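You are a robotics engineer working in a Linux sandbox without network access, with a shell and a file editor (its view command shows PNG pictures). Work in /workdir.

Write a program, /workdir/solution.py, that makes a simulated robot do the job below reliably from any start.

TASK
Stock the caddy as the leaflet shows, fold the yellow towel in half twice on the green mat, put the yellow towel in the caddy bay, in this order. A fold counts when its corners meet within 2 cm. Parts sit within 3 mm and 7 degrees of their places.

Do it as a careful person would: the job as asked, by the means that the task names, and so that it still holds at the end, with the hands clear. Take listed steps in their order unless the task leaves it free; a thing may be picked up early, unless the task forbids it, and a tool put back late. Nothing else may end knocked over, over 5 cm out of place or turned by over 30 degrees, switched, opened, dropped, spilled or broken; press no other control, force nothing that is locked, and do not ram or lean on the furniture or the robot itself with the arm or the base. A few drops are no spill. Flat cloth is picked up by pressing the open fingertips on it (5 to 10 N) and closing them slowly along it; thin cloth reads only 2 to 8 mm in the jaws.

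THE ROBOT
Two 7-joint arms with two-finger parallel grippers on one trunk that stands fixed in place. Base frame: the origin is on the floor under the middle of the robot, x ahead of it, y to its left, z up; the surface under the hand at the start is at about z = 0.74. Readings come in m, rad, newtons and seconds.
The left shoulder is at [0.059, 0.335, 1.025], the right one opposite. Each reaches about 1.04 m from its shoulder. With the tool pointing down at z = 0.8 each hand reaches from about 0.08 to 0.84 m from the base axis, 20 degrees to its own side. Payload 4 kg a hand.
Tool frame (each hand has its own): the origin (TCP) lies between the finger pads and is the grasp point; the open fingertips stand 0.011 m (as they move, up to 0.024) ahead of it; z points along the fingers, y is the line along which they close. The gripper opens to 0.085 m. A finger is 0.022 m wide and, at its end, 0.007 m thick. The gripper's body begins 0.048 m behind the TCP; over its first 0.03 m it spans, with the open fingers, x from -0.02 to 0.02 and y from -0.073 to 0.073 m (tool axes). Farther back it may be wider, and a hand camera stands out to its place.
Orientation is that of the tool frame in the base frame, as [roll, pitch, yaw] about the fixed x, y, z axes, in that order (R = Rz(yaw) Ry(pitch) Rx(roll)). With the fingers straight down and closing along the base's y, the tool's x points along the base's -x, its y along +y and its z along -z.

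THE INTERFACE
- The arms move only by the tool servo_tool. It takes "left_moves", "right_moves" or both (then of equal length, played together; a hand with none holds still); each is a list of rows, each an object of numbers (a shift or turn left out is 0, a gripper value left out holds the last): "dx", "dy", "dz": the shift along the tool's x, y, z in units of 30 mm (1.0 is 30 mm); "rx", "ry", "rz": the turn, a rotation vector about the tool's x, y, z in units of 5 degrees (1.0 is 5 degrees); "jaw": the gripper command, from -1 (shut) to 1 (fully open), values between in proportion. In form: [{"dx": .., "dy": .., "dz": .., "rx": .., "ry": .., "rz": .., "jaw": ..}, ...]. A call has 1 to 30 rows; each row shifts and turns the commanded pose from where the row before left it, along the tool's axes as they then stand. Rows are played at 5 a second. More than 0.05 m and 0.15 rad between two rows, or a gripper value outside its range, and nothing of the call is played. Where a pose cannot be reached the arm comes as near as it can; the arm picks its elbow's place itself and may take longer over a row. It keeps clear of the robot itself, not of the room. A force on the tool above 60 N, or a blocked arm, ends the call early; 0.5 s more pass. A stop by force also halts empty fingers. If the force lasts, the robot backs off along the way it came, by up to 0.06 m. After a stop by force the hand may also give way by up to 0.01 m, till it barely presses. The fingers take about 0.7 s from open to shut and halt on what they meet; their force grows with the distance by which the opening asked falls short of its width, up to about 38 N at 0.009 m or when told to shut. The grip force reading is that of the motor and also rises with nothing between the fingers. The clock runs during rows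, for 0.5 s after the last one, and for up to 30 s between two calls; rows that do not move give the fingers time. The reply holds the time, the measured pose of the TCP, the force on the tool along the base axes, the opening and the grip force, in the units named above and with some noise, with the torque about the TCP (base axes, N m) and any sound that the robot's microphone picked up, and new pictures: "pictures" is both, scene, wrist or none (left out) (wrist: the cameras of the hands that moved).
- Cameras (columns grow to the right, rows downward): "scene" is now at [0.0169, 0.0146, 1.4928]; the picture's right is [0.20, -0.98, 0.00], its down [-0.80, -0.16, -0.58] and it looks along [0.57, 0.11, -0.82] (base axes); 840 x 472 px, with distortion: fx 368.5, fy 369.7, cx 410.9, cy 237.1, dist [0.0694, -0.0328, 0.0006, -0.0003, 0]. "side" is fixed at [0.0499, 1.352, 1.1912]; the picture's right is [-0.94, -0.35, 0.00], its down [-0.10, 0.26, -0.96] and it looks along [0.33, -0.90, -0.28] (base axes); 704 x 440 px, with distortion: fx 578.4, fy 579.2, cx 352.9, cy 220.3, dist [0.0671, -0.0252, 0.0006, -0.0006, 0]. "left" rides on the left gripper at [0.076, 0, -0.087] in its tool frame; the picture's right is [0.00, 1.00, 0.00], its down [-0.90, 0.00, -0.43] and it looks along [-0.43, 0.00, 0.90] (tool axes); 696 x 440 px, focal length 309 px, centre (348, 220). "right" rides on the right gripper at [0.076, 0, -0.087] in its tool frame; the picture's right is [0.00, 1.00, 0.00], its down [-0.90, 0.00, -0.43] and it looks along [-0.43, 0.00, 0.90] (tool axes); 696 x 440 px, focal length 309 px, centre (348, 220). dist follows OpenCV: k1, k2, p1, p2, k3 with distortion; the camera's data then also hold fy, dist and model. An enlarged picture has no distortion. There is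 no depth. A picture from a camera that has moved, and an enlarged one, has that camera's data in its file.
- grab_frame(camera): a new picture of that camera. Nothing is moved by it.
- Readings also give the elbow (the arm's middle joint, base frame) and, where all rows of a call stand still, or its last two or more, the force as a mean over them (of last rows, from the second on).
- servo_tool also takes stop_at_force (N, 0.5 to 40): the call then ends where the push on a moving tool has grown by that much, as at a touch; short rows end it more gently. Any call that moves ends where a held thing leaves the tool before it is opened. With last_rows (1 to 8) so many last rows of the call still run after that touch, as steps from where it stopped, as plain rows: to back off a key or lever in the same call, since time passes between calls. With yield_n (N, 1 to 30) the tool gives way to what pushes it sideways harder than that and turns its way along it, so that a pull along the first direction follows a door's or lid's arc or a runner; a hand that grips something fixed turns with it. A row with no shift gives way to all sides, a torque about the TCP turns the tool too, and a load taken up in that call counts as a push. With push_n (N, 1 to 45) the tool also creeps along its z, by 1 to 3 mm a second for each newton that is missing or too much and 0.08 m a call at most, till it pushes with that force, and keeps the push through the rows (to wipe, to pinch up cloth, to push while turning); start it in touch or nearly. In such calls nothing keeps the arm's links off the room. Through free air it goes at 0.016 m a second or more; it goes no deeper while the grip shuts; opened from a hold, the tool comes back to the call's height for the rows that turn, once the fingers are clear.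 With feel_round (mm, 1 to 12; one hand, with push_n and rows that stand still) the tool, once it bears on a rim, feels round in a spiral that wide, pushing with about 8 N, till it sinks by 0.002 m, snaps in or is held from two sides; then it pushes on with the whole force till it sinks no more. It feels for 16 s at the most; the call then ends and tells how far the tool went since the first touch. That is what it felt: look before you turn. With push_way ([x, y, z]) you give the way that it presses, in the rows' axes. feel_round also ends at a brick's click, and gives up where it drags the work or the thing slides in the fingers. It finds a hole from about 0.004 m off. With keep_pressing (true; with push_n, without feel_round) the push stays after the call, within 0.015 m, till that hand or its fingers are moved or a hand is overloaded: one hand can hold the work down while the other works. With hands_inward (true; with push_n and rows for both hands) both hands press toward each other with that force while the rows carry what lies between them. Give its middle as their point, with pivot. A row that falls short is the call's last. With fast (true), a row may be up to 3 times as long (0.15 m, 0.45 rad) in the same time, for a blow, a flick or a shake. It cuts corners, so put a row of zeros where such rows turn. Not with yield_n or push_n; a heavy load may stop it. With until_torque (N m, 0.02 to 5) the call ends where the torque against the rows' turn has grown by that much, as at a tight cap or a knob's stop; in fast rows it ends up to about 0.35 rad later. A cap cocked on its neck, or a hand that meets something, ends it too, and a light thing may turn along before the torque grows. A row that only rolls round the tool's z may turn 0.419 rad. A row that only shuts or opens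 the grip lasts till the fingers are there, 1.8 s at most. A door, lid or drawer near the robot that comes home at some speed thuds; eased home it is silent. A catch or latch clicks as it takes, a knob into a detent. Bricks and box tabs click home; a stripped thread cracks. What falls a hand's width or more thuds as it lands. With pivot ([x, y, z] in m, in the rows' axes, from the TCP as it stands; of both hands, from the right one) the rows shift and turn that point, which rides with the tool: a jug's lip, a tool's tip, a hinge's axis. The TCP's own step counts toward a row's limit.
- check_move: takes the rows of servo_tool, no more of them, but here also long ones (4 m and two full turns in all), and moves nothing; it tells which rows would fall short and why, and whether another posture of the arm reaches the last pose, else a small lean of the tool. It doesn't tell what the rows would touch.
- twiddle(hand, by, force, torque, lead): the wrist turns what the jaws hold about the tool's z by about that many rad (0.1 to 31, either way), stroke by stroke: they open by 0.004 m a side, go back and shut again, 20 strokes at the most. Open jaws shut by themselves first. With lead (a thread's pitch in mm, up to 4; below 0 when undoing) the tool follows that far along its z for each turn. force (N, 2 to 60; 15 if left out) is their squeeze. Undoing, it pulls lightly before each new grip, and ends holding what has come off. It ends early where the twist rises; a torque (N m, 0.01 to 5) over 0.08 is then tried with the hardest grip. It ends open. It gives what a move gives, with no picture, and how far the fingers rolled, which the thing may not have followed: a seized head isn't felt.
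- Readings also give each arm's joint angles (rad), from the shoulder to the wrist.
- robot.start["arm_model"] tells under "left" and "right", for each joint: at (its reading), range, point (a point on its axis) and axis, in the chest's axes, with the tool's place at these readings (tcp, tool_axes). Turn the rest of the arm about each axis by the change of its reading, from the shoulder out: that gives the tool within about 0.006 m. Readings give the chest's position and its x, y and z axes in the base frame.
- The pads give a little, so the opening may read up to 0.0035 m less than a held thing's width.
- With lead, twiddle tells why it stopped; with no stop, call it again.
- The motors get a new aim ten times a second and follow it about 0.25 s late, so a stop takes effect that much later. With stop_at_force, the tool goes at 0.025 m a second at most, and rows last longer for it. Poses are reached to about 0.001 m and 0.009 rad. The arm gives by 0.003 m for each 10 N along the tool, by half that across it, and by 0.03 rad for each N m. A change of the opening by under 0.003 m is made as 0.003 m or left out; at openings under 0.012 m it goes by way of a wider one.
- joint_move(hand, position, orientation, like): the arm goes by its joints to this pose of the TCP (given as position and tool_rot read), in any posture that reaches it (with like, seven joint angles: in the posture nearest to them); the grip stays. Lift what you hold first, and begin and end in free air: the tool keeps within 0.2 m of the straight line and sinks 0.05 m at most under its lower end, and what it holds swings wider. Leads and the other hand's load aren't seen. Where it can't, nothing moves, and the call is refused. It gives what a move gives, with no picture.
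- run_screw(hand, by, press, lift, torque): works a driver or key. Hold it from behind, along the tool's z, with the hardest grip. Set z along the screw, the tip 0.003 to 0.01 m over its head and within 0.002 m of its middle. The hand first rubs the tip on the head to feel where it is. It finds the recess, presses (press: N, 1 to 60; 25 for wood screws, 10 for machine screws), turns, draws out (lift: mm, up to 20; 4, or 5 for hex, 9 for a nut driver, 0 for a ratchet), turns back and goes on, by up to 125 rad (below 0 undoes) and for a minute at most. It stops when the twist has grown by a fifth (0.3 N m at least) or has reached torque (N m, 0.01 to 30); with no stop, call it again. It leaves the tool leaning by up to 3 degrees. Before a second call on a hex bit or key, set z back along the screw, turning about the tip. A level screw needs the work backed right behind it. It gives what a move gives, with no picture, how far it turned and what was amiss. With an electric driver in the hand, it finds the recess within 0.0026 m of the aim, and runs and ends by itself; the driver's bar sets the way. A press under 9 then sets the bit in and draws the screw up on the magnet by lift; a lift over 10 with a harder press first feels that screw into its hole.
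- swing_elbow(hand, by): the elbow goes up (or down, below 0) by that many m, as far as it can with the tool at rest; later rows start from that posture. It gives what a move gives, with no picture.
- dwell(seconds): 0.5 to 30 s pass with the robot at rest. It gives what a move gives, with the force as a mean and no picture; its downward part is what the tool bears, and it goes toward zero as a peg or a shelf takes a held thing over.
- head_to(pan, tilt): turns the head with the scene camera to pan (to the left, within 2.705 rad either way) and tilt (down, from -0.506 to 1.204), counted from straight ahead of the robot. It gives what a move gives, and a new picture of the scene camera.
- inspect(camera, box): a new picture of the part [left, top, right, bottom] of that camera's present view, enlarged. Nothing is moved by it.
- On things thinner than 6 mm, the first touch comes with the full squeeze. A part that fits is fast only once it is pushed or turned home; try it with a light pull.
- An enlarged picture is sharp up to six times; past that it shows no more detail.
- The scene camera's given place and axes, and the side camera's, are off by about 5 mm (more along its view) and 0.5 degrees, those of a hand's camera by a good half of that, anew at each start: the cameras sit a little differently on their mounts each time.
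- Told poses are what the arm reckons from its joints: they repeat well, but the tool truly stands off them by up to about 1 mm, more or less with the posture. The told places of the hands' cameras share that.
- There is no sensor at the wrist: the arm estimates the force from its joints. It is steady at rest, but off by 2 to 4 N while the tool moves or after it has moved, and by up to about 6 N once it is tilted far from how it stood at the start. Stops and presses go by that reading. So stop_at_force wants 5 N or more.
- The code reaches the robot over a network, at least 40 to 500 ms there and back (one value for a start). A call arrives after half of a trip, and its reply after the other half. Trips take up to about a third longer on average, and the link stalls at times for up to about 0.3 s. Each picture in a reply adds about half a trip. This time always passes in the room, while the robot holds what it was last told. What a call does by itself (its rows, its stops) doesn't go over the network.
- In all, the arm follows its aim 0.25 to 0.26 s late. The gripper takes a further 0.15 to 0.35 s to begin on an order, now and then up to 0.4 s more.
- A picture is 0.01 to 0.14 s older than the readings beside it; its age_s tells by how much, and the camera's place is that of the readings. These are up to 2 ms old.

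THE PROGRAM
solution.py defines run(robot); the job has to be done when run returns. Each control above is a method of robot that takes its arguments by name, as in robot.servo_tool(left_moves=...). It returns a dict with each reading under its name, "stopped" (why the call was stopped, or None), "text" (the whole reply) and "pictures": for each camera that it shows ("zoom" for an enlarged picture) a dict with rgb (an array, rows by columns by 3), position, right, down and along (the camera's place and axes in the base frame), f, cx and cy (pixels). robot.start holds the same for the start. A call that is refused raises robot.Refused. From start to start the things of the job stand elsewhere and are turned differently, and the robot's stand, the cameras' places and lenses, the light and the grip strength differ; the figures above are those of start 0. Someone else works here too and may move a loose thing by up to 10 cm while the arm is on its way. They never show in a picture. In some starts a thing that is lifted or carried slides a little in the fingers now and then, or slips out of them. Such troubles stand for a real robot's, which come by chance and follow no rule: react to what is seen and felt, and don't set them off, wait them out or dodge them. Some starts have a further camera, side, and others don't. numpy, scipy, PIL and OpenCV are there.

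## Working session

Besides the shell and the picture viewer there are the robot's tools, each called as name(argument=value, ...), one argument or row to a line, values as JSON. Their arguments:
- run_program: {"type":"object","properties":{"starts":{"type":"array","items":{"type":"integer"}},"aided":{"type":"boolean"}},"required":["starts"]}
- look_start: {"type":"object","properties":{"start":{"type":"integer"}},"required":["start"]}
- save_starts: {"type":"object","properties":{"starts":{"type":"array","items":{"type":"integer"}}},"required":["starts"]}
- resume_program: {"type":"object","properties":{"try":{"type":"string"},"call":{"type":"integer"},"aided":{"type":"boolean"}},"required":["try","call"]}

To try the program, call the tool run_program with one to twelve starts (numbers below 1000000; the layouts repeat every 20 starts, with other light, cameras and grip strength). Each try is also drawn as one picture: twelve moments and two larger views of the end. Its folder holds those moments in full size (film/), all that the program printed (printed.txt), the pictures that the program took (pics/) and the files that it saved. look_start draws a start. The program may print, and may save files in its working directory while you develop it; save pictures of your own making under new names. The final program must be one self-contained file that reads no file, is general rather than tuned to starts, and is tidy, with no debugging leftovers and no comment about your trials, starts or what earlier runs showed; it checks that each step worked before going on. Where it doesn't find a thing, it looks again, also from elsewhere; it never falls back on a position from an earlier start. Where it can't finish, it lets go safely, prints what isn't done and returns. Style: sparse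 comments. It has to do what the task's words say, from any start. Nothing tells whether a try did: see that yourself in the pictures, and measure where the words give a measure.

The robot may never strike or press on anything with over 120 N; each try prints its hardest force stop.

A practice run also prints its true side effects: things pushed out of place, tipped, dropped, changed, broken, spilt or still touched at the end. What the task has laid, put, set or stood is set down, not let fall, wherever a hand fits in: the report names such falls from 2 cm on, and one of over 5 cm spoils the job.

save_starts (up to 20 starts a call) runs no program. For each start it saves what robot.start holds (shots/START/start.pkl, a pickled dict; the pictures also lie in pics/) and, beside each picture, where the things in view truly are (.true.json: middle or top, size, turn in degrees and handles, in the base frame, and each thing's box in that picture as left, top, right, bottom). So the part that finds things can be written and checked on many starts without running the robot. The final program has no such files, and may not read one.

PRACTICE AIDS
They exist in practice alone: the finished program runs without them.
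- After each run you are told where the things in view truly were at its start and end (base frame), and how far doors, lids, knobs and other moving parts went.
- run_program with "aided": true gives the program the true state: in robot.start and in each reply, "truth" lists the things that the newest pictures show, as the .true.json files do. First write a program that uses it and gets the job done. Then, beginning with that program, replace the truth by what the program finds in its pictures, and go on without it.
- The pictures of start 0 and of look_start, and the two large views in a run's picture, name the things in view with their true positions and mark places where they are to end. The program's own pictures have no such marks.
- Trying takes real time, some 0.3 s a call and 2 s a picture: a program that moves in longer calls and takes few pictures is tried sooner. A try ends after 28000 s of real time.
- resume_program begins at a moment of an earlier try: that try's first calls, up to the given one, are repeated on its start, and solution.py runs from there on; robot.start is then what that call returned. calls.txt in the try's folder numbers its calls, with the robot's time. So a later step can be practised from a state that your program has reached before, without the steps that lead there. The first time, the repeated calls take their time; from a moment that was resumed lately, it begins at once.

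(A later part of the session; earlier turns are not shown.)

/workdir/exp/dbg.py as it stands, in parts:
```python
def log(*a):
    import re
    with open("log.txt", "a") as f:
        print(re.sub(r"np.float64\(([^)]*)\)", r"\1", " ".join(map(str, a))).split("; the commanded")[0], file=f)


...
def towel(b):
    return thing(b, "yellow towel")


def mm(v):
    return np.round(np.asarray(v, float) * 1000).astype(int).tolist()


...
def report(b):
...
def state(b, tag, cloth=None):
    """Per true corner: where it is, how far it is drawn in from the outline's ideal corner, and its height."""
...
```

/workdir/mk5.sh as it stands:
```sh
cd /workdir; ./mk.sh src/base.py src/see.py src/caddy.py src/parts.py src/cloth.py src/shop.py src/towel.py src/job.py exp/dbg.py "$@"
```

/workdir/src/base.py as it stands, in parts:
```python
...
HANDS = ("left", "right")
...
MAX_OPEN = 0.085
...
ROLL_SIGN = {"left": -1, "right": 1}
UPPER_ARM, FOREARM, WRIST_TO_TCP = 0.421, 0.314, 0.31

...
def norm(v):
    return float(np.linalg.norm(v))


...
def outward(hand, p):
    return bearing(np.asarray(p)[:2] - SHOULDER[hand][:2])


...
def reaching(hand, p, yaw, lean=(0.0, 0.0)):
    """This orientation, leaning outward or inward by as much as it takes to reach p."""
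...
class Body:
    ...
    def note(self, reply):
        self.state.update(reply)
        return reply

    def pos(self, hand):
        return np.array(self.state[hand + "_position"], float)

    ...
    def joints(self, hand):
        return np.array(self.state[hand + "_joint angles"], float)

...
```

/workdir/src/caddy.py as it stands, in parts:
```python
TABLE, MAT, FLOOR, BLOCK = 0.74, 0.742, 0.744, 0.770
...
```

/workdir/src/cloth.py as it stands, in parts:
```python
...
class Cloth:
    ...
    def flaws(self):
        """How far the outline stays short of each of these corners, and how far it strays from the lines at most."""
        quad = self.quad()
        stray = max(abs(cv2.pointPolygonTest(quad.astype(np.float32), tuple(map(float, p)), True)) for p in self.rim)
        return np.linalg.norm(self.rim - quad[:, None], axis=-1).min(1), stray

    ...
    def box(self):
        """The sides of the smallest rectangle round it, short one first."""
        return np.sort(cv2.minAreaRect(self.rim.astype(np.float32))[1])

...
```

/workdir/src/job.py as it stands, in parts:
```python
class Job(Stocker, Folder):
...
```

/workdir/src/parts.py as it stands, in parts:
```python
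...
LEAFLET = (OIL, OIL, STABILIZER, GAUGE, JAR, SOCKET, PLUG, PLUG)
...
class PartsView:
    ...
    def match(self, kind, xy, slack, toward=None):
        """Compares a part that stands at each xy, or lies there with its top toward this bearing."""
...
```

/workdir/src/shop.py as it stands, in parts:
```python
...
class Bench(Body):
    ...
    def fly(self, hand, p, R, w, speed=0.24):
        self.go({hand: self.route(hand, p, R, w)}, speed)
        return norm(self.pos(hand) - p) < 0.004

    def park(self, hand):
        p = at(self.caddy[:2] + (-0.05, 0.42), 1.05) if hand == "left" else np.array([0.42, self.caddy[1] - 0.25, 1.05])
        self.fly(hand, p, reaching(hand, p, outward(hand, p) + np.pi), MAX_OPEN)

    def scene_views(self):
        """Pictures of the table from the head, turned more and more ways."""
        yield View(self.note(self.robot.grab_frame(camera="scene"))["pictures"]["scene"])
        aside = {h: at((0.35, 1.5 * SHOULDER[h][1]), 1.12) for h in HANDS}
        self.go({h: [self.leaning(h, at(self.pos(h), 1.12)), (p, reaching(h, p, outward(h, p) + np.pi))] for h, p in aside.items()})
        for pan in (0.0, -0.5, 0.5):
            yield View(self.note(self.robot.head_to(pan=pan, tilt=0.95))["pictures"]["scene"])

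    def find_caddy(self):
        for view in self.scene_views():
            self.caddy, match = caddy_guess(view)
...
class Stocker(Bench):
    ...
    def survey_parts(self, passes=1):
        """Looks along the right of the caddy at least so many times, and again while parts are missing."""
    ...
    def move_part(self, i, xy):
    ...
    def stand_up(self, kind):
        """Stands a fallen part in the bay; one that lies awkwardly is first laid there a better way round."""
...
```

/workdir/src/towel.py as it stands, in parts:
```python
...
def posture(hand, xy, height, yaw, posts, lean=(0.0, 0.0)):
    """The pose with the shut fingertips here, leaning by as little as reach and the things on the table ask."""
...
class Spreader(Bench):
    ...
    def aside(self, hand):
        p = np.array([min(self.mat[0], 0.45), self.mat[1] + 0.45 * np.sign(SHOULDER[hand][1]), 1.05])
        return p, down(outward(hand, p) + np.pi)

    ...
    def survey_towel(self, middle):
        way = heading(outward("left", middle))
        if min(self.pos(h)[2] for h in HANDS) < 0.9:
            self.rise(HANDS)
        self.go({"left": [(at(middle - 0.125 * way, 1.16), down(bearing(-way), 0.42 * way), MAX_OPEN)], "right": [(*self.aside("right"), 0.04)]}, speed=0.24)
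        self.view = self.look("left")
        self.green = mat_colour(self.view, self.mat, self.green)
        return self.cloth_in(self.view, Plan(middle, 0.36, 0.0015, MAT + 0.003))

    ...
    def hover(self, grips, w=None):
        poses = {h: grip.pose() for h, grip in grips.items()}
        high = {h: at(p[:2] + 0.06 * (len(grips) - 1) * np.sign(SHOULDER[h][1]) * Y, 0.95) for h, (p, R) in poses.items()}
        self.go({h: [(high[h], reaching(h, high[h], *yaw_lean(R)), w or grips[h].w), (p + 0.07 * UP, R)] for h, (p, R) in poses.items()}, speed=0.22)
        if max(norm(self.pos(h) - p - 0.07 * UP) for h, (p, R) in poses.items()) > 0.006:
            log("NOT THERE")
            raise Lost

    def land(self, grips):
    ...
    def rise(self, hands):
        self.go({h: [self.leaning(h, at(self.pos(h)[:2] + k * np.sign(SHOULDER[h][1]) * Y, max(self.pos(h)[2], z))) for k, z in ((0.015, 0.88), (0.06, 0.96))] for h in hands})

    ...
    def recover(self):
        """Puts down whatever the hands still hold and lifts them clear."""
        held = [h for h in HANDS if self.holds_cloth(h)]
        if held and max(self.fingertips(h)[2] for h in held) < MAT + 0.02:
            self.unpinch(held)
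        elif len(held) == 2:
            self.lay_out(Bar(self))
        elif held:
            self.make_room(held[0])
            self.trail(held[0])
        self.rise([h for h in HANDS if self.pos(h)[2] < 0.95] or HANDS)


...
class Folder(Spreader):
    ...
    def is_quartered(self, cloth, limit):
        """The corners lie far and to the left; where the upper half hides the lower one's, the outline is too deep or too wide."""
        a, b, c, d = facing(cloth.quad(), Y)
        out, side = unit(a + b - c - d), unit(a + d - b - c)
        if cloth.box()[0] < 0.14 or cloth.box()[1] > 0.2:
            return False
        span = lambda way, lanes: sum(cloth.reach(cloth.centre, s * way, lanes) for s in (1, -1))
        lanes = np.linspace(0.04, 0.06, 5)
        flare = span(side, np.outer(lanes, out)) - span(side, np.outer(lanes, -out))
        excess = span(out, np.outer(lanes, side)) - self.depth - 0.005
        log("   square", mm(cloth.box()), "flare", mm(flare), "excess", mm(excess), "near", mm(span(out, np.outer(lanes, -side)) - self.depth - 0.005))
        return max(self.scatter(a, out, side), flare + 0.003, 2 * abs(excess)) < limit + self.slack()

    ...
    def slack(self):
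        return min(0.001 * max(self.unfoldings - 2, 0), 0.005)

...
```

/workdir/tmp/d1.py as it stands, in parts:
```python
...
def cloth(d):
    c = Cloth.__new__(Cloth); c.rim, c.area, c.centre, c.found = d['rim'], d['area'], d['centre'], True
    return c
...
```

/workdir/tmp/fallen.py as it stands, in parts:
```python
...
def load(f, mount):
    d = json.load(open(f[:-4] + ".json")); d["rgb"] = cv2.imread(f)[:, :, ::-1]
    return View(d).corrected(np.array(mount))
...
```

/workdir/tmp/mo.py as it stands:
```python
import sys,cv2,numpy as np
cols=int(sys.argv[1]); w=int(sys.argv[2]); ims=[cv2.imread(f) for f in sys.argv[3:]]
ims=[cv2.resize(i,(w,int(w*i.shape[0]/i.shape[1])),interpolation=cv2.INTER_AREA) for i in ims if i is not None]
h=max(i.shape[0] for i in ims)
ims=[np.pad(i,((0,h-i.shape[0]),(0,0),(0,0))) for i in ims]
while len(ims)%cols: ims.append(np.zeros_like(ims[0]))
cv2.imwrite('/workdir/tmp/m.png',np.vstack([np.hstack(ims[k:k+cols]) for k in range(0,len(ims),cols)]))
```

```bash
cd /workdir && cat src/cloth.py; grep -n "NOT THERE" -B4 runs/099_start102/log.txt | cut -c1-330 | head -20
```

```text
MAT_HALF = np.array([0.22, 0.21])
SIDES = np.array([0.298, 0.326])
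AREA = 0.295 * 0.32


def left_of(v):
    return np.array([-v[1], v[0]])


def find_mat(view):
    """The middle of the green mat, and how well it matches."""
    plan = Plan((0.55, 0.2), 0.55, 0.004, MAT)
    rg, _, light = chroma(view.sample(plan.points), 0.6)
    green = np.clip((0.1 - rg) / 0.08, 0, 1) * (light > 15)
    offset = np.abs(Plan((0, 0), 0.26, plan.step, 0).points[..., :2]) - MAT_HALF
    inner, outer = ((offset.max(-1) // 0.03 == k).astype(np.float32) for k in (-1, 0))
    score = cv2.filter2D(green, -1, inner / inner.sum() - outer / outer.sum(), borderType=cv2.BORDER_CONSTANT)
    return plan.points.reshape(-1, 3)[score.argmax(), :2], float(score.max())


def mat_colour(view, mat, like=None):
    """The mat's colour in this picture; like is its colour in a picture that showed all of it."""
    rg, gb, light = chroma(view.sample(Plan(mat, 0.19, 0.004, MAT).points), 0.5)
    seen = np.stack([rg, gb], -1)[light > 15]
    green = seen[seen[:, 0] < np.percentile(seen[:, 0], 10) + 0.06] if like is None else seen[(np.abs(seen - like) < (0.13, 0.25)).all(1)]
    return np.median(green, 0) if like is None or len(green) > 100 else like


def yellow(view, plan, mat, green, within):
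    rgb = view.sample(plan.points)
    rg, gb, _ = chroma(rgb)
    rg, gb = rg - green[0], gb - green[1]
    on_mat = (np.abs(plan.points[..., :2] - mat) < MAT_HALF - 0.015).all(-1)
    mask = (gb > 0.42) & (rg > 0.12) & (rg < 0.65) | on_mat & (rg > 0.18) & (gb > 0.15)
    # The towel's shadow has its hue too, but little of its glow.
    glow = cv2.GaussianBlur(rgb[..., 0].astype(np.float32) - rgb[..., 2], (0, 0), 1.0)
    mask &= glow > 0.25 * np.median(glow[mask]) if mask.any() else False
    return ndimage.binary_fill_holes(largest(closed(opened(mask, 2), 2) & within))


def seams(rgb):
    """How strongly a thin line or a sharp step shows at each pixel."""
    light = np.log(rgb[..., :2].astype(np.float32).mean(-1) + 8)
    grid, best = np.mgrid[-14:15, -14:15].T, 0
    for angle in np.arange(16) * np.pi / 16:
        u, v = grid @ heading(angle) / 7, grid @ left_of(heading(angle)) / 1.4
        bell = np.exp(-(u * u + v * v) / 2)
        line, step = (cv2.filter2D(light, -1, k / np.abs(k).sum()) for k in (bell * (v * v - np.average(v * v, weights=bell)), bell * v))
        best = np.maximum(best, np.hypot(1.3 * line, 0.7 * step))
    return best


def top_layer(view, cloth):
    """The largest part of the cloth that no edge of a layer crosses."""
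    strength = view.sample(cloth.plan.points, seams(view.rgb))
    strength /= np.median(strength[cloth.depth > min(0.004, cloth.depth.max() / 2)])
    labels, _ = ndimage.label(strength > 2)
    free = cloth.mask & ~np.isin(labels, labels[strength > 3.5])
    return Cloth(grown(largest(grown(free, -10)), 15), cloth.plan)


class Cloth:
    """The outline of a mask on a level plan, anticlockwise in steps of 2 mm."""

    def __init__(self, mask, plan):
        self.mask, self.plan = mask, plan
        self.area = self.mask.sum() * plan.step ** 2
        self.found = self.area > 0.0006
        if not self.found:
            return
        self.depth = ndimage.distance_transform_edt(self.mask) * plan.step
        rim = ndimage.gaussian_filter1d(plan.xy(outline(self.mask)), 1.5, axis=0, mode="wrap")
        if np.sum(rim[:, 0] * np.roll(rim[:, 1], -1) - rim[:, 1] * np.roll(rim[:, 0], -1)) < 0:
            rim = rim[::-1]
        run = np.r_[0, np.cumsum(np.linalg.norm(np.diff(rim, axis=0), axis=1))]
        self.rim = np.c_[tuple(np.interp(np.arange(0, run[-1], 0.002), run, c) for c in rim.T)]
        self.centre = plan.points[self.mask][:, :2].mean(0)

    def inside(self, xy):
        c = self.plan.cell(xy)
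        return ndimage.map_coordinates(self.depth, [c[..., 1], c[..., 0]], order=1)

    def bend(self, k):
        """The left turn of the outline at each point, between chords of k points."""
        a, b = self.rim - np.roll(self.rim, k, 0), np.roll(self.rim, -k, 0) - self.rim
        return np.arctan2(a[:, 0] * b[:, 1] - a[:, 1] * b[:, 0], (a * b).sum(1))

    def tips(self):
        """Points that stick out: index on the outline, and how much each is like a free corner."""
        near, mid, far = self.bend(6), self.bend(14), self.bend(30)
        both = near + mid
        peaks = np.flatnonzero((both == ndimage.maximum_filter1d(both, 21, mode="wrap")) & (both > 0.7))
        odd = ((near - 1.4) ** 2 + (mid - 1.5) ** 2 + (far - 1.55) ** 2) / 0.35 ** 2
        return [(i, float(np.exp(-odd[i] / 2))) for i in peaks]

    def inward(self, i):
        n = len(self.rim)
        return left_of(unit(self.rim[(i + 14) % n] - self.rim[i - 14]))

    def stray(self, i, j):
        """How far the outline from i on to j strays from a straight line."""
        part = np.roll(self.rim, -i, 0)[:(j - i) % len(self.rim) + 1]
        return float(np.abs((part - part[0]) @ left_of(unit(part[-1] - part[0]))).max())

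    def farthest(self, way, near=None, reach=1.0):
        """The point of the outline that lies farthest this way, within reach of near; None if there is none."""
        rim = self.rim[np.linalg.norm(self.rim - (self.centre if near is None else near), axis=1) < reach] if self.found else []
        return rim[np.argmax(rim @ way)] if len(rim) else None

    def edge_before(self, xy, inward):
        """Where a fingertip that slides inward through xy first meets the cloth."""
        along, aside = (self.rim - xy) @ inward, (self.rim - xy) @ left_of(inward)
        lane = (np.abs(aside) < 0.011) & (along > -0.04) & (along < 0.02)
        return xy + inward * (along[lane].min() if lane.any() else -0.008)

    def foothold(self, corner, closing, w):
        """The point nearest to the corner at which both fingertips rest on cloth."""
        grid = corner + np.mgrid[-0.07:0.07:0.002, -0.07:0.07:0.002].reshape(2, -1).T
        tips = np.array([s * (w / 2 + 0.003) * closing + t * left_of(closing) for s in (-1, 1) for t in (-0.007, 0.007)])
        lack = np.maximum(0.003 - self.inside(grid[:, None] + tips), 0).sum(1)
        return grid[np.argmin(np.linalg.norm(grid - corner, axis=1) + 12 * lack)]

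    def legs(self, i):
        """Where the straight stretches of the outline on both sides of point i end."""
        n = len(self.rim)
        reach = [max(k for k in range(5, min(155, n // 2), 5) if k == 5 or self.stray(*(i, (i + s * k) % n)[::s]) < 0.007) for s in (1, -1)]
        return (i + reach[0]) % n, (i - reach[1]) % n

    def quad(self):
        """The corners, anticlockwise, of the four straight lines along the middle parts of the outline's sides."""
        angle = np.radians(cv2.minAreaRect(self.rim.astype(np.float32))[2])
        ends = [np.argmax(self.rim @ heading(angle + np.pi / 4 + k * np.pi / 2)) for k in range(4)]
        lines = []
        for i, j in zip(np.roll(ends, 1), ends):
            n = max((j - i) % len(self.rim), 5)
            vx, vy, x, y = cv2.fitLine(np.roll(self.rim, -i, 0)[n // 8:n - n // 8].astype(np.float32), cv2.DIST_L1, 0, 1e-4, 1e-4).ravel()
            lines.append(np.cross((x, y, 1), (x + vx, y + vy, 1)))
        corners = np.cross(lines, np.roll(lines, -1, 0))
        return corners[:, :2] / (corners[:, 2:] + 1e-12)

    def flaws(self):
        """How far the outline stays short of each of these corners, and how far it strays from the lines at most."""
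        quad = self.quad()
        stray = max(abs(cv2.pointPolygonTest(quad.astype(np.float32), tuple(map(float, p)), True)) for p in self.rim)
        return np.linalg.norm(self.rim - quad[:, None], axis=-1).min(1), stray

    def reach(self, xy, way, lanes):
        """How far the cloth reaches this way from xy, as the median over lanes given by their shifts from xy."""
        found = []
        for shift in lanes:
            d = self.rim - xy - shift
            found += [(d @ way)[np.abs(d @ left_of(way)) < 0.002].max(initial=-1)]
        return float(np.median(found))

    def box(self):
        """The sides of the smallest rectangle round it, short one first."""
        return np.sort(cv2.minAreaRect(self.rim.astype(np.float32))[1])

    def frame(self, way):
        """The corners of the flat towel's rectangle that fits the outline best; where it could slide, it overhangs toward way."""
        base, half, best = np.radians(cv2.minAreaRect(self.rim.astype(np.float32))[2]), SIDES / 2 + 0.001, (-np.inf,)
        for angle in base + np.radians(np.add.outer((0, 90), np.arange(-10, 10.1, 0.5)).ravel()):
            axes = np.array([heading(angle), left_of(heading(angle))])
            q = self.rim @ axes.T
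            low, high = np.percentile(q, (5, 95), axis=0)
            for share in itertools.product((0, 0.5, 1), repeat=2):
                middle = low + half + np.array(share) * (high - low - 2 * half)
                off = (np.abs(q - middle) - half).max(1)
                score = np.mean(np.exp(-(off / 0.004) ** 2) - 30 * np.maximum(off - 0.003, 0)) + 0.1 * np.tanh((middle @ axes - self.centre) @ way / 0.008)
                if score > best[0]:
                    best = score, (middle + half * [(1, 1), (-1, 1), (-1, -1), (1, -1)]) @ axes
        return best[1]

    def lacks(self, way):
        """For each corner of that rectangle: how far the outline stays short of it, where, and in which direction."""
        nearest = [(corner, self.rim[np.linalg.norm(self.rim - corner, axis=1).argmin()]) for corner in self.frame(way)]
        return [(norm(corner - xy) * (self.inside(corner[None])[0] < 0.001), xy, unit(corner - xy)) for corner, xy in nearest]

    def lane(self, xy, out):
        """Where a stroke that runs out near xy crosses the outline, moved aside until it starts well within the cloth."""
        for shift in sorted(np.arange(-0.03, 0.031, 0.002), key=abs):
            start = xy + shift * left_of(out) - 0.04 * out
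            if self.inside(start - np.outer((0, 0.02), out)).min() > 0.016:
                return start + out * self.reach(start, out, np.outer(np.linspace(-0.004, 0.004, 3), left_of(out)))
8-   pinched [0.0032]
9-=== 1 69.0 folds 0 area 0.41 box [177, 347] short [0, 29, 12, 14] stray 27 0.38 [[673, 398, 743], [590, 234, 743], [508, 173, 749], [678, 204, 749]]
10-   best 0.156 (array([1., 0.]), np.False_)
11-      > 72.2 right hand out of reach, approached as far as the arm can: row 8 (row 8: joint 1 at its end (1 is at the shoulder); short by 0.038 m and 0.07 rad)
12:NOT THERE
13-=== 2 75.4 folds 0 area 0.41 box [176, 347] short [1, 30, 12, 13] stray 28 0.38 [[673, 398, 743], [590, 234, 743], [508, 173, 749], [678, 204, 749]]
14-   best 0.157 (array([1., 0.]), np.False_)
15-      > 78.6 right hand out of reach, approached as far as the arm can: row 8 (row 8: joint 1 at its end (1 is at the shoulder); short by 0.041 m and 0.07 rad)
16:NOT THERE
17-=== 3 82.6 folds 0 area 0.41 box [176, 347] short [1, 30, 11, 13] stray 27 0.38 [[673, 398, 743], [590, 234, 743], [508, 173, 749], [678, 204, 749]]
18-   best 0.161 (array([1., 0.]), np.False_)
19-      > 86.5 right hand out of reach, approached as far as the arm can: row 8 (row 8: joint 1 at its end (1 is at the shoulder); short by 0.039 m and 0.07 rad)
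20:NOT THERE
21-=== 4 90.6 folds 0 area 0.41 box [177, 347] short [1, 31, 11, 15] stray 27 0.38 [[673, 398, 743], [590, 234, 743], [508, 173, 749], [678, 204, 749]]
22-   best 0.169 (array([1., 0.]), np.False_)
23-      > 94.6 right hand out of reach, approached as far as the arm can: row 8 (row 8: joint 1 at its end (1 is at the shoulder); short by 0.041 m and 0.07 rad)
24:NOT THERE
25-=== 5 99.1 folds 0 area 0.41 box [176, 347] short [1, 30, 12, 14] stray 26 0.38 [[673, 398, 743], [590, 234, 743], [508, 173, 749], [678, 204, 749]]
26-   best 0.156 (array([1., 0.]), np.False_)
27-      > 102.6 right hand out of reach, approached as far as the arm can: row 8 (row 8: joint 1 at its end (1 is at the shoulder); short by 0.041 m and 0.07 rad)
```

```bash
cd /workdir && python3 tmp/mo.py 3 480 runs/099_start100/it24.jpg runs/099_start100/ly24_15.jpg runs/099_start100/zc24.jpg runs/099_start100/it25b.jpg runs/099_start100/ly25_16.jpg; grep -h "joint [0-9] at its end" runs/09[5-9]*/log.txt | sed -e 's/.*> [0-9.]* //' -e 's/ hand.*joint \([0-9]\) at its end.*/ \1/' | sort | uniq -c; python3 - <<'E'
import pickle,glob
f=sorted(glob.glob('/workdir/shots/*/start.pkl'))[0]
s=pickle.load(open(f,'rb'))
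for h in ('left','right'):
    print([ (j['range'], round(j['at'],2)) for j in s['arm_model'][h]['joints']] if 'joints' in s['arm_model'][h] else s['arm_model'][h])
E
```

```text
      6 left 1
     40 right 1
      3 right 4
{'at': [-0.09931, 0.48573, -0.61942, 1.45089, 0.28554, 1.29469, 2.5988], 'range': [[-3.05433, 3.05433], [-2.19911, 2.19911], [-3.05433, 3.05433], [0.03491, 2.53073], [-3.05433, 3.05433], [-2.04204, 2.04204], [-3.05433, 3.05433]], 'point': [[0.06, 0.33, -0.1284], [0.0595, 0.3353, 0.0], [0.1566, 0.3514, 0.186], [0.2516, 0.3557, 0.3738], [0.4206, 0.2466, 0.3189], [0.5078, 0.1937, 0.2901], [0.5078, 0.1935, 0.1227]], 'axis': [[0.0, 0.0, -1.0], [-0.0991, 0.9951, 0.0], [0.4646, 0.0463, 0.8843], [0.4302, 0.8611, -0.2711], [0.824, -0.4972, -0.2717], [0.5166, 0.8562, -0.0001], [0.0008, -0.0005, -1.0]], 'slides': [False, False, False, False, False, False, False], 'tcp': [0.5079, 0.1934, -0.0194], 'tool_axes': [[-1.0, 0.0001, -0.0008], [0.0001, 1.0, -0.0005], [0.0008, -0.0005, -1.0]]}
{'at': [-0.14067, 0.5681, -0.78034, 1.43239, 0.4023, 1.30568, 2.474], 'range': [[-3.05433, 3.05433], [-2.19911, 2.19911], [-3.05433, 3.05433], [0.03491, 2.53073], [-3.05433, 3.05433], [-2.04204, 2.04204], [-3.05433, 3.05433]], 'point': [[0.06, -0.33, -0.1284], [0.0592, -0.3353, 0.0], [0.1704, -0.3575, 0.1773], [0.2794, -0.3684, 0.3571], [0.4344, -0.2391, 0.3048], [0.5147, -0.1758, 0.277], [0.5144, -0.1756, 0.1096]], 'axis': [[0.0, 0.0, 1.0], [0.1402, 0.9901, 0.0], [-0.5327, 0.0754, -0.843], [-0.4875, 0.7868, 0.3785], [-0.7587, -0.5963, 0.2624], [-0.6178, 0.7863, 0.0007], [0.0007, -0.0003, 1.0]], 'slides': [False, False, False, False, False, False, False], 'tcp': [0.5143, -0.1755, -0.0325], 'tool_axes': [[-1.0, 0.0016, 0.0007], [0.0016, 1.0, 0.0003], [-0.0007, 0.0003, -1.0]]}
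```

View /workdir/tmp/m.png

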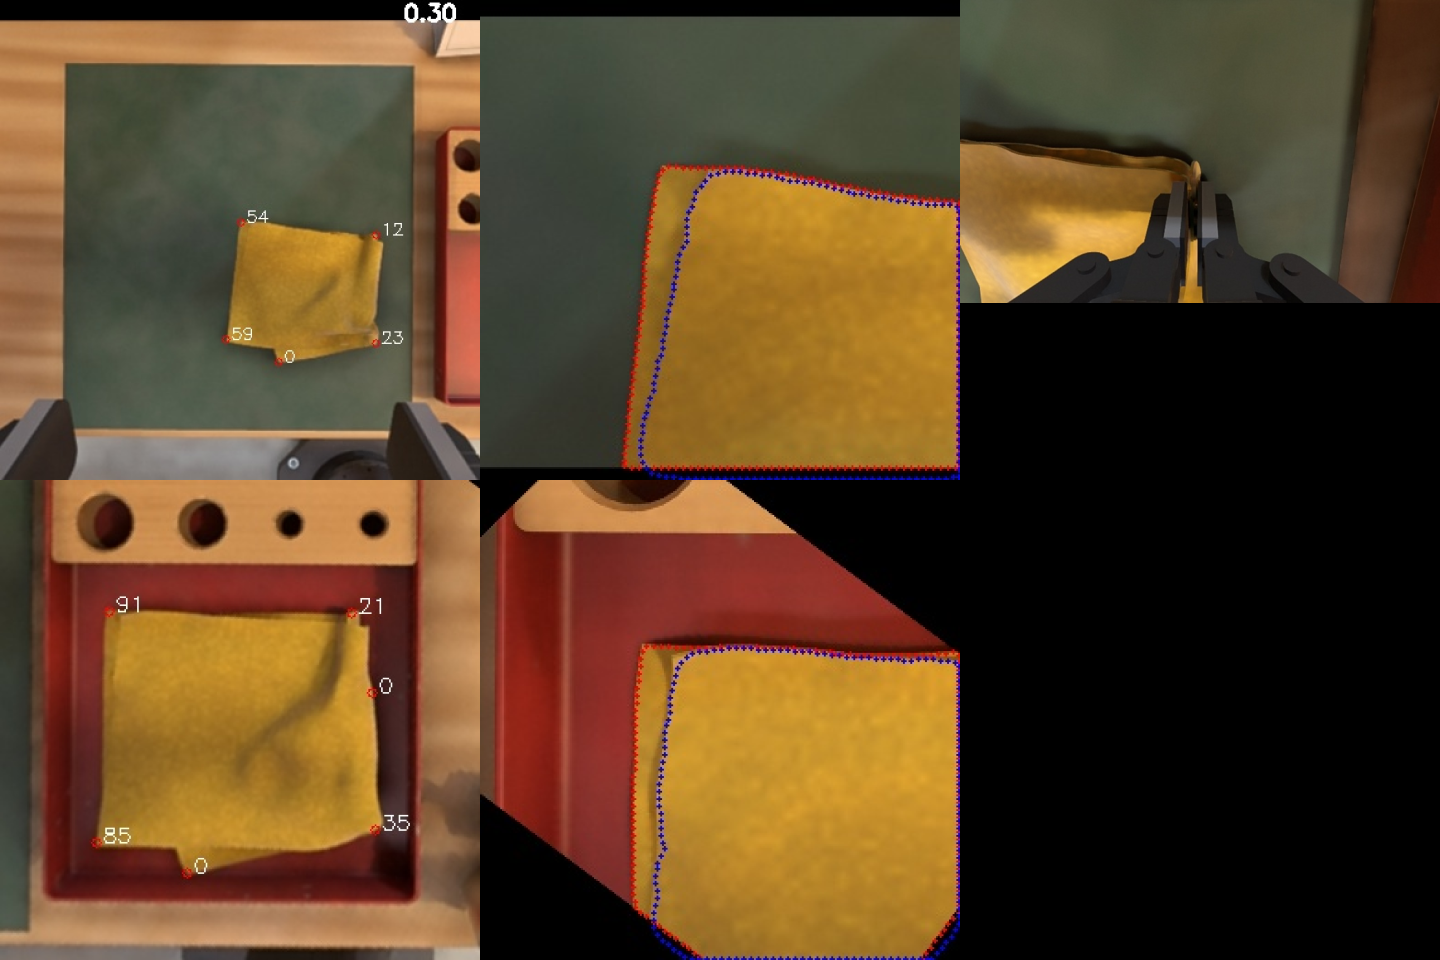

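```bash
cd /workdir && cat > tmp/tab2.py <<'E'
import re,glob
rows=[]
for f in sorted(glob.glob('runs/0[5-9]*/log.txt')):
    L=open(f).read().split('\n')
    for i,l in enumerate(L):
        m=re.match(r'=== (\d+) ([\d.]+) folds 2 area ([\d.]+) box \[(\d+), (\d+)\] short (\[.*?\]) stray (\d+) \S+ (\[\[.*\]\])',l)
        if m:
            import numpy as np
            c=np.array(eval(m[8]))
            if c.shape!=(4,3): continue
            xy=np.linalg.norm(c[:,None,:2]-c[:,:2],axis=-1).max(); d3=np.linalg.norm(c[:,None]-c,axis=-1).max()
            extra=' '.join(x.strip()[:60] for x in L[i+1:i+4] if x.strip().startswith(('square','scatter')))
            g=[x for x in L[i+1:i+3] if 'gaps now' in x]
            rows.append((xy,d3,f[5:-8],m[1],m[3],m[4],m[5],m[7],extra))
rows.sort()
for r in rows:
    if r[0]<70: print('%3d %3d'%r[:2],*r[2:])
E
python3 tmp/tab2.py | cut -c1-150
```

```text
  5  15 075_start7 4 0.28 158 174 5 square [158, 174] depth 9 square top [-2, -5] tips 15 all 15 tip [-5, -2]
  6  16 078_start2 13 0.27 154 172 4 square [154, 172] depth 1 square top [-5, -2] tips 2 all 6 tip [0, -3]
  7  13 077_start7 2 0.27 160 169 5 square [160, 169] depth 1 square top [-3, -3] tips 4 all 5 tip [-3, -5]
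  8  13 092_start5 5 0.28 159 169 4 square [159, 169] depth 5
  9  14 069_start11 5 0.29 161 173 5 
  9  19 078_start6 8 0.28 155 175 4 square [155, 175] depth 6 square top [-6, -6] tips 8 all 9 tip [-4, -5]
 10  14 078_start7 10 0.29 158 179 7 square [158, 179] depth 3 square top [-5, -11] tips 20 all 20 tip [-8, -6]
 10  21 092_start8 11 0.28 157 170 4 square [157, 170] depth 3
 11  16 069_start4 15 0.28 159 172 5 
 11  16 067_start7 2 0.29 161 179 11 
 11  13 055_start6 4 0.27 156 171 6 
 12  17 068_start7 2 0.28 161 171 4 
 12  14 095_start36 8 0.28 160 172 9 square [160, 172] flare 7 excess -1 near 1 scatter 3 top [-1, 0] tips 2 tip [-2, -3]
 12  29 076_start16 8 0.28 160 172 8 square [160, 172] depth 3 square top [-6, -8] tips 9 all 11 tip [-7, -10]
 13  16 075_start7 3 0.28 158 173 5 square [158, 173] depth 9 square top [-1, -11] tips 13 all 21 tip [-2, -4]
 13  14 055_start1 6 0.27 160 170 7 
 13  21 092_start2 13 0.28 157 171 5 square [157, 171] depth 4
 15  18 076_start12 5 0.27 155 169 5 square [155, 169] depth 1 square top [-5, -11] tips 2 all 13 tip [-1, -4]
 15  15 055_start10 6 0.28 158 174 4 
 15  17 091_start7 2 0.28 157 177 11 square [157, 177] depth 2 square top [-1, -5] tips 8 all 8 tip [-8, -2]
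 16  16 092_start10 5 0.28 156 178 9 square [156, 178] depth 4
 16  18 069_start2 12 0.28 154 175 8 
 16  18 055_start7 6 0.28 156 171 3 
 16  17 089_start7 2 0.28 160 181 11 square [160, 181] depth 2 square top [-3, -1] tips 6 all 6 tip [-5, -4]
 16  28 069_start7 6 0.28 157 175 8 
 17  25 099_start110 22 0.28 157 173 6 square [157, 173] flare 6 excess -2 near 0 scatter 6 top [0, -1] tips 6 tip [-4, -1]
 17  18 078_start0 10 0.27 155 171 5 square [155, 171] depth 2 square top [-3, -8] tips 2 all 9 tip [-3, -1]
 18  20 069_start11 12 0.28 160 170 9 
 19  23 071_start7 2 0.28 161 175 6 
 20  20 080_start7 3 0.29 159 173 8 square [159, 173] depth 4 square top [-6, -1] tips 17 all 19 tip [-11, -4]
 21  21 069_start9 6 0.28 166 169 8 
 23  23 069_start1 7 0.27 157 168 9 
 23  23 078_start5 10 0.27 154 167 10 square [154, 167] depth 1 square top [-30, -18] tips 2 all 35 tip [-3, -2]
 23  23 099_start101 17 0.28 169 177 20 square [169, 177] flare 18 excess 0 near 5 scatter 5 top [-3, -4] tips 2 tip [-3, -2]
 24  25 078_start7 9 0.28 161 169 6 square [161, 169] depth 3 square top [-3, -23] tips 2 all 23 tip [-3, -2]
 25  25 069_start10 11 0.29 164 182 12 
 25  25 080_start7 2 0.28 159 171 7 square [159, 171] depth 4 square top [2, -15] tips 8 all 15 tip [-10, -4]
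 25  27 094_start7 2 0.28 161 170 6 square [161, 170] flare 7 excess 1 near 1 scatter 11 top [0, -5] tips 11 tip [-7, -2]
 26  27 076_start9 15 0.27 159 168 5 square [159, 168] depth -1 square top [-6, -26] tips 2 all 27 tip [-2, -1]
 26  33 055_start5 8 0.27 160 167 11 
 27  27 069_start6 17 0.29 162 172 5 
 28  29 076_start11 6 0.28 169 169 7 square [169, 169] depth -5 square top [-6, -26] tips 2 all 27 tip [-10, -7]
 29  29 099_start109 26 0.28 161 183 12 square [161, 183] flare 15 excess 14 near 2 scatter 19 top [-10, 0] tips 19 tip [-3, -7]
 29  33 078_start5 9 0.27 154 179 12 square [154, 179] depth -1 square top [-4, -25] tips 4 all 26 tip [-4, -6]
 30  31 078_start8 13 0.28 160 175 5 square [160, 175] depth 1 square top [-2, -8] tips 12 all 12 tip [-7, -4]
 30  30 099_start105 16 0.30 157 186 8 square [157, 186] flare 0 excess 10 near 12 scatter 11 top [-8, -7] tips 2 tip [1, -6]
 31  31 076_start11 11 0.30 177 182 26 square [177, 182] depth 9 square top [-22, -24] tips 2 all 34 tip [-4, -1]
 31  31 055_start3 6 0.28 161 179 11 
 31  34 076_start14 17 0.30 157 184 5 square [157, 184] depth 2 square top [-209, -25] tips 5 all 213 tip [-5, -4]
 33  33 076_start19 12 0.29 165 183 13 square [165, 183] depth 8 square top [-10, -13] tips 34 all 34 tip [-6, -16]
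 33  35 095_start43 14 0.27 157 171 7 square [157, 171] flare 5 excess -3 near -1 scatter 18 top [1, -17] tips 4 tip [-6, 0]
 34  34 055_start2 6 0.27 161 170 7 
 36  36 076_start8 20 0.29 156 179 4 square [156, 179] depth 1 square top [-1001, -13] tips 2 all 1001 tip [-4, -1]
 36  37 099_start103 19 0.27 160 170 14 square [160, 170] flare 13 excess 5 near -2 scatter 37 top [0, -10] tips 33 tip [2, -20]
 36  40 081_start8 8 0.29 166 174 7 square [166, 174] depth 5 square top [-204, -30] tips 2 all 206 tip [-10, -3]
 37  37 076_start18 7 0.29 171 174 21 square [171, 174] depth 2 square top [-41, -29] tips 9 all 53 tip [-7, -4]
 37  37 069_start10 26 0.29 152 185 5 
 37  38 086_start7 2 0.30 172 177 15 square [172, 177] depth 12 square top [-1, -6] tips 39 all 40 tip [-5, -19]
 38  39 099_start104 18 0.30 178 180 25 square [178, 180] flare 22 excess -4 near 9 scatter 42 top [-1, -33] tips 19 tip [-3, -13]
 40  43 078_start8 12 0.28 164 177 10 square [164, 177] depth 4 square top [-2, -19] tips 2 all 19 tip [-9, -4]
 41  42 076_start13 6 0.30 168 183 16 square [168, 183] depth 6 square top [-6, -32] tips 36 all 53 tip [-5, -21]
 44  45 078_start3 7 0.28 167 172 24 square [167, 172] depth 9 square top [-28, -11] tips 47 all 62 tip [-37, -14]
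 45  46 095_start40 9 0.28 155 185 18 square [155, 185] flare -1 excess 12 near -5 scatter 38 top [0, -14] tips 30 tip [-7, -24]
 45  50 095_start41 10 0.27 159 180 15 square [159, 180] flare 9 excess 5 near -12 scatter 39 top [-7, -21] tips 39 tip [-29, -4]
 45  46 095_start42 5 0.29 171 176 14 square [171, 176] flare 6 excess 13 near 2 scatter 34 top [-12, -13] tips 34 tip [-7, -19]
 46  46 055_start9 10 0.26 158 173 8 
 47  47 099_start100 24 0.28 166 181 12 square [166, 181] flare 6 excess 4 near 9 scatter 9 top [-9, 1] tips 2 tip [-3, -4]
 50  50 084_start7 2 0.29 175 178 24 square [175, 178] depth 11 square top [-2, -9] tips 41 all 44 tip [-11, -32]
 50  54 095_start44 11 0.28 166 171 11 square [166, 171] flare 0 excess 0 near 5 scatter 32 top [-13, -30] tips 2 tip [-12, -10]
 52  53 095_start37 7 0.30 169 182 19 square [169, 182] flare 17 excess 8 near -1 scatter 44 top [-5, -15] tips 39 tip [-6, -28]
 53  53 066_start5 2 0.30 172 182 13 
 56  56 099_start111 12 0.28 152 183 8 square [152, 183] flare 6 excess 12 near 7 scatter 11 top [-8, 5] tips 10 tip [-5, -12]
 61  62 065_start9 15 0.29 170 189 20 
 68  69 099_start106 13 0.27 164 190 24 square [164, 190] flare 20 excess 19 near -12 scatter 58 top [-2, -17] tips 50 tip [-14, -34]
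 69  69 078_start9 12 0.30 172 189 23 square [172, 189] depth 11 square top [-1004, -84] tips 52 all 1025 tip [-30, -7]
```

```bash
cd /workdir && cut -c1-220 runs/095_start39/log.txt | head -40; sed -n 30,40p runs/095_start39/calls.txt; head -3 runs/099_start102/log.txt | cut -c1-300; awk '$2>66 && $2<74' runs/099_start102/calls.txt; cat mk2.sh; grep -n "gaps" runs/078_start8/log.txt | cut -c1-140 | tail -14
```

```text
cal [[0.00379, -8e-05, -0.00644, 0.00096, 0.00147, 0.00042], [0.00151, 0.00081, -0.00629, -0.00062, 0.00077, 0.0002]] [0.4754, -0.1085, -0.0008] [0.5074, 0.2435]
STEP 38.9
loose [('oil ', [596, -436]), ('spar', [361, -329]), ('oil ', [563, -293]), ('stab', [429, -419]), ('spar', [362, -282]), ('grea', [658, -276]), ('tire', [361, -377]), ('plug', [294, -368])]
== 0 oil bottle 49.6 [[170.0, 0.0], [-150.0, 0.0]]
   top oil bottle [596, -436] 0.19
   near [ 596.5 -436.3] 0.32 0.23
   shut 0.0357 [0.6 0.2 0.5] [0, 1, 0]
   up 0.0357
      > 70.5 heard: thud
      > 70.5 stopped in row 7 (right hand): the held thing left the tool
   caddy [0, 0, -1] {}
== 0 oil bottle 134.3 [[-170.0, 0.0], [-150.0, 0.0]]
   top oil bottle [563, -292] 0.16
   near [ 562.6 -292.3] 0.23 0.15
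   shut 0.0357 [ 1.8 -2.1  0.2] [0, -1, 0]
   up 0.0357
   holes {1: [-1.0, 0.1], 2: [-0.9, 0.4], 3: [-0.9, 0.4]}
   in [1, 0, 1] [-0.3 -1.8  3.8] 0.0357
   stands [1.5 1. ] 0.16
UNFINISHED the oil bottle could not be stocked
30 67.2 s servo_tool
31 68.6 s servo_tool
32 70.5 s servo_tool
33 72.3 s servo_tool
34 73.9 s servo_tool
35 75.6 s servo_tool
36 76.8 s servo_tool
37 79.4 s servo_tool
38 79.5 s grab_frame
39 81.0 s servo_tool
40 81.1 s grab_frame
V 4 {'right': 'hem', 'bare': 0.014, 'bite': 0.008, 'inset': 0.007, 'shift': 0.008, 'graze': 0.12, 'sink': 0.035, 'sweep': 0.0, 'over': 0.001}
      > 26.0 right hand out of reach, approached as far as the arm can: row 10 (row 10: joint 1 at its end (1 is at the shoulder); short by 0.029 m and 0.07 rad)
cal [[-0.00037, 0.00181, -0.00653, -0.00074, 0.00099, 0.00051], [-0.00264, -0.00202, 0.00084, 0.00205, -0.00123, -0.00039]] [0.5743, -0.1098, -0.0028] [0.6063, 0.2302]
28 66.2 s servo_tool
29 69.0 s servo_tool
30 69.3 s grab_frame
31 72.2 s servo_tool
32 73.6 s servo_tool
cd /workdir; ./mk.sh src/base.py src/see.py src/caddy.py src/parts.py src/cloth.py src/shop.py src/towel.py exp/dbg.py "$@"
58:   gaps fold1 [((0, 1), [-1, -7, 9]), ((3, 2), [-3, -7, 5])]
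60:   gaps now [((0, 1), [-1, -7, 9]), ((3, 2), [1, -7, 5])]
66:   gaps pushed [((0, 1), [0, -10, 9]), ((3, 2), [-4, -4, 4])]
74:   gaps fold2 max 43 [(1, [0, 0, 1]), (0, [-25, -6, 10]), (3, [-17, -23, 15]), (2, [-31, -26, 16])]
76:   gaps now max 43 [(1, [0, 0, 1]), (0, [25, -6, 10]), (3, [17, -23, 15]), (2, [31, -26, 16])]
82:   gaps now max 32 [(1, [0, 0, 1]), (0, [23, 0, 4]), (3, [19, -14, 9]), (2, [28, -11, 11])]
89:   gaps clamped max 25 [(1, [0, 0, 1]), (0, [23, -1, 4]), (3, [18, -14, 10]), (2, [18, -6, 12])]
90:   gaps over max 21 [(1, [0, 0, 1]), (0, [19, 0, 3]), (3, [13, -13, 11]), (2, [9, -2, 14])]
91:   gaps down max 25 [(1, [0, 0, 3]), (0, [17, 0, 13]), (3, [15, -16, 15]), (2, [9, -9, 18])]
92:   gaps in bay max 25 [(1, [0, 0, 3]), (0, [18, 0, 12]), (3, [16, -16, 14]), (2, [11, -8, 18])]
95:   gaps end max 25 [(1, [0, 0, 3]), (0, [0, 18, 12]), (3, [-16, 16, 14]), (2, [-8, 11, 18])]
```

```bash
cd /workdir && python3 - <<'E'
import re
s=open('src/towel.py').read()
s=s.replace("""        if cloth.box()[0] < 0.14 or cloth.box()[1] > 0.2:
            return False
""","""        if not 0.14 < cloth.box()[0] < 0.1635 + self.slack() or cloth.box()[1] > 0.1825 + self.slack() or cloth.flaws()[1] > 0.0118 + self.slack():
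            log("   square: outline", mm(cloth.box()), mm(cloth.flaws()[1]))
            return False
""")
s=s.replace("""            log("NOT THERE")
            raise Lost
""","""            log("NOT THERE", [self.joints(h) for h in HANDS])
            self.let_go_at += [grip.xy for grip in grips.values()]
            raise Lost
""")
s=s.replace("""        self.rise([h for h in HANDS if self.pos(h)[2] < 0.95] or HANDS)
""","""        self.rise([h for h in HANDS if self.pos(h)[2] < 0.95] or HANDS)
""")
s=s.replace("""[(*self.aside("right"), 0.04)]}, speed=0.24)
        self.view""","""[(*self.aside("right"), 0.04)]}, speed=0.24)
        for hand in HANDS:
            self.untangle(hand)
        self.view""")
open('src/towel.py','w').write(s)
s=open('src/shop.py').read()
s=s.replace("""        self.fly(hand, p, reaching(hand, p, outward(hand, p) + np.pi), MAX_OPEN)

""","""        self.fly(hand, p, reaching(hand, p, outward(hand, p) + np.pi), MAX_OPEN)
        self.untangle(hand)

    def untangle(self, hand):
        \"\"\"Takes a raised arm whose shoulder has swung round back to its usual posture.\"\"\"
        if abs(self.joints(hand)[0]) > 1.7:
            log("UNTANGLE", hand, self.joints(hand), self.state["clock"])
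            with contextlib.suppress(self.robot.Refused):
                self.note(self.robot.joint_move(hand=hand, position=self.state[hand + "_position"], orientation=self.state[hand + "_tool_rot"], like=USUAL_JOINTS))
            log("   now", self.joints(hand), self.state["clock"])

""",1)
open('src/shop.py','w').write(s)
s=open('src/base.py').read()
s=s.replace("UPPER_ARM, FOREARM","USUAL_JOINTS = [0.0, 0.4, 0.0, 1.5, 0.0, 1.3, 0.0]\nUPPER_ARM, FOREARM",1)
open('src/base.py','w').write(s)
E
cat > exp/r1.py <<'E'


def run(robot):
    import time
    job = Job(robot)
    log("start", time.strftime("%H:%M:%S"), robot.start["clock"], [job.joints(h) for h in HANDS])
    if robot.start["clock"] < 72:
        m, c, mat = [[-0.00037, 0.00181, -0.00653, -0.00074, 0.00099, 0.00051], [-0.00264, -0.00202, 0.00084, 0.00205, -0.00123, -0.00039]], [0.5743, -0.1098, -0.0028], [0.6063, 0.2302]
        job.mount, job.caddy, job.mat, job.green = {h: np.array(x) for h, x in zip(HANDS, m)}, np.array(c), np.array(mat), None
        for h in HANDS:
            try:
                r = job.note(robot.joint_move(hand=h, position=job.state[h + "_position"], orientation=job.state[h + "_tool_rot"], like=USUAL_JOINTS))
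                log(h, job.joints(h), job.state["clock"])
            except robot.Refused as e:
                log("refused", h, e)
        job.survey_towel(job.mat)
        log([job.joints(h) for h in HANDS])
        job.park("right")
        log([job.joints(h) for h in HANDS])
    else:
        m, c, mat = [[0.00379, -8e-05, -0.00644, 0.00096, 0.00147, 0.00042], [0.00151, 0.00081, -0.00629, -0.00062, 0.00077, 0.0002]], [0.4754, -0.1085, -0.0008], [0.5074, 0.2435]
        job.mount, job.caddy, job.mat, job.green = {h: np.array(x) for h, x in zip(HANDS, m)}, np.array(c), np.array(mat), None
        job.rack_turn = np.pi / 2
        job.survey_parts()
        job.rack = [xy for kind, xy in job.loose if kind.foot == FLOOR]
        log("loose", [(k.name[:4], mm(xy)) for k, xy in job.loose])
        job.stand_up(LEAFLET[0])
        log("loose", [(k.name[:4], mm(xy)) for k, xy in job.loose])
        places = [xy for k, xy in job.loose if k is LEAFLET[0]]
        log("moved", job.move_part(0, places[-1]))
        report(job)
    log("end", time.strftime("%H:%M:%S"), job.state["clock"])
E
./mk5.sh exp/r1.py
```

```text
(no output)
```

resume_program(
  try="099_start102",
  call=29,
  aided=true,
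)

```text
start 102: the program ran to its end; ended at 81 s after 5 calls; force stops 0; side effects: none; picture: runs/100_start102/film.png
truly, at the start (base frame, m): mix oil bottle middle [0.653, -0.395, 0.789], turned 4.0 degrees; mix oil bottle middle [0.807, -0.191, 0.789], turned 58.0 degrees; fuel stabilizer bottle middle [0.624, -0.325, 0.796], turned 168.0 degrees; grease jar middle [0.693, -0.293, 0.769], turned 135.0 degrees; plug socket middle [0.507, -0.323, 0.771], turned -20.0 degrees; long spark plug middle [0.46, -0.282, 0.787], turned 0.0 degrees; long spark plug middle [0.46, -0.33, 0.787], turned 0.0 degrees; tire gauge middle [0.46, -0.378, 0.808], turned 0.0 degrees; yellow towel middle [0.576, 0.245, 0.768], its own corners [[0.554, 0.264, 0.743], [0.529, 0.163, 0.757], [0.51, 0.177, 0.762], [0.645, 0.297, 0.743]], 19% lying open; caddy bay top [0.519, -0.11, 0.744], turned -90.0 degrees; tractor caddy middle [0.575, -0.11, 0.757], turned -90.0 degrees
truly, at the end (base frame, m): mix oil bottle middle [0.653, -0.395, 0.789], turned 4.0 degrees; mix oil bottle middle [0.807, -0.191, 0.789], turned 58.0 degrees; fuel stabilizer bottle middle [0.624, -0.325, 0.796], turned 168.0 degrees; grease jar middle [0.693, -0.293, 0.769], turned 135.0 degrees; plug socket middle [0.507, -0.323, 0.771], turned -20.0 degrees; long spark plug middle [0.46, -0.282, 0.787], turned 0.0 degrees; long spark plug middle [0.46, -0.33, 0.787], turned 0.0 degrees; tire gauge middle [0.46, -0.378, 0.808], turned 0.0 degrees; yellow towel middle [0.65, 0.291, 0.752], its own corners [[0.673, 0.398, 0.743], [0.59, 0.234, 0.743], [0.508, 0.173, 0.749], [0.678, 0.204, 0.749]], 38% lying open; green mat top [0.6, 0.235, 0.742], turned -90.0 degrees; caddy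 bay top [0.519, -0.11, 0.744], turned -90.0 degrees; tractor caddy middle [0.575, -0.11, 0.757], turned -90.0 degrees
```

resume_program(
  try="095_start39",
  call=36,
  aided=true,
)

```text
start 39: the program ran to its end; ended at 216 s after 56 calls; force stops 0; side effects: none; picture: runs/101_start39/film.png
truly, at the start (base frame, m): mix oil bottle middle [0.562, -0.293, 0.789], turned -77.0 degrees; mix oil bottle middle [0.596, -0.437, 0.789], turned -107.0 degrees; fuel stabilizer bottle middle [0.429, -0.42, 0.796], turned 113.0 degrees; grease jar middle [0.656, -0.277, 0.769], turned 176.0 degrees; plug socket middle [0.292, -0.369, 0.771], turned -80.0 degrees; long spark plug middle [0.36, -0.282, 0.787], turned 0.0 degrees; long spark plug middle [0.36, -0.33, 0.787], turned 0.0 degrees; tire gauge middle [0.36, -0.378, 0.808], turned 0.0 degrees; yellow towel middle [0.52, 0.264, 0.761], its own corners [[0.507, 0.279, 0.743], [0.44, 0.207, 0.752], [0.463, 0.191, 0.782], [0.631, 0.292, 0.743]], 26% lying open; green mat top [0.5, 0.235, 0.742], turned -90.0 degrees; caddy bay top [0.419, -0.11, 0.744], turned -90.0 degrees; tractor caddy middle [0.475, -0.11, 0.757], turned -90.0 degrees; leaflet middle [0.808, -0.223, 0.873], turned -92.0 degrees
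truly, at the end (base frame, m): mix oil bottle middle [0.562, -0.293, 0.789], turned -77.0 degrees; mix oil bottle middle [0.602, -0.027, 0.793], turned -141.0 degrees; fuel stabilizer bottle middle [0.429, -0.42, 0.796], turned 113.0 degrees; grease jar middle [0.656, -0.277, 0.769], turned 176.0 degrees; plug socket middle [0.292, -0.369, 0.771], turned -80.0 degrees; long spark plug middle [0.36, -0.282, 0.787], turned 0.0 degrees; long spark plug middle [0.36, -0.33, 0.787], turned 0.0 degrees; tire gauge middle [0.36, -0.378, 0.808], turned 0.0 degrees; yellow towel middle [0.52, 0.264, 0.761], its own corners [[0.507, 0.279, 0.743], [0.44, 0.207, 0.752], [0.463, 0.191, 0.782], [0.631, 0.292, 0.743]], 26% lying open; green mat top [0.5, 0.235, 0.742], turned -90.0 degrees; caddy bay top [0.419, -0.11, 0.744], turned -90.0 degrees; tractor caddy middle [0.475, -0.11, 0.757], turned -90.0 degrees; leaflet middle [0.81, -0.223, 0.873], turned -92.0 degrees; starter pawl box middle [0.4, 0.6, 0.75], turned 7.0 degrees
```

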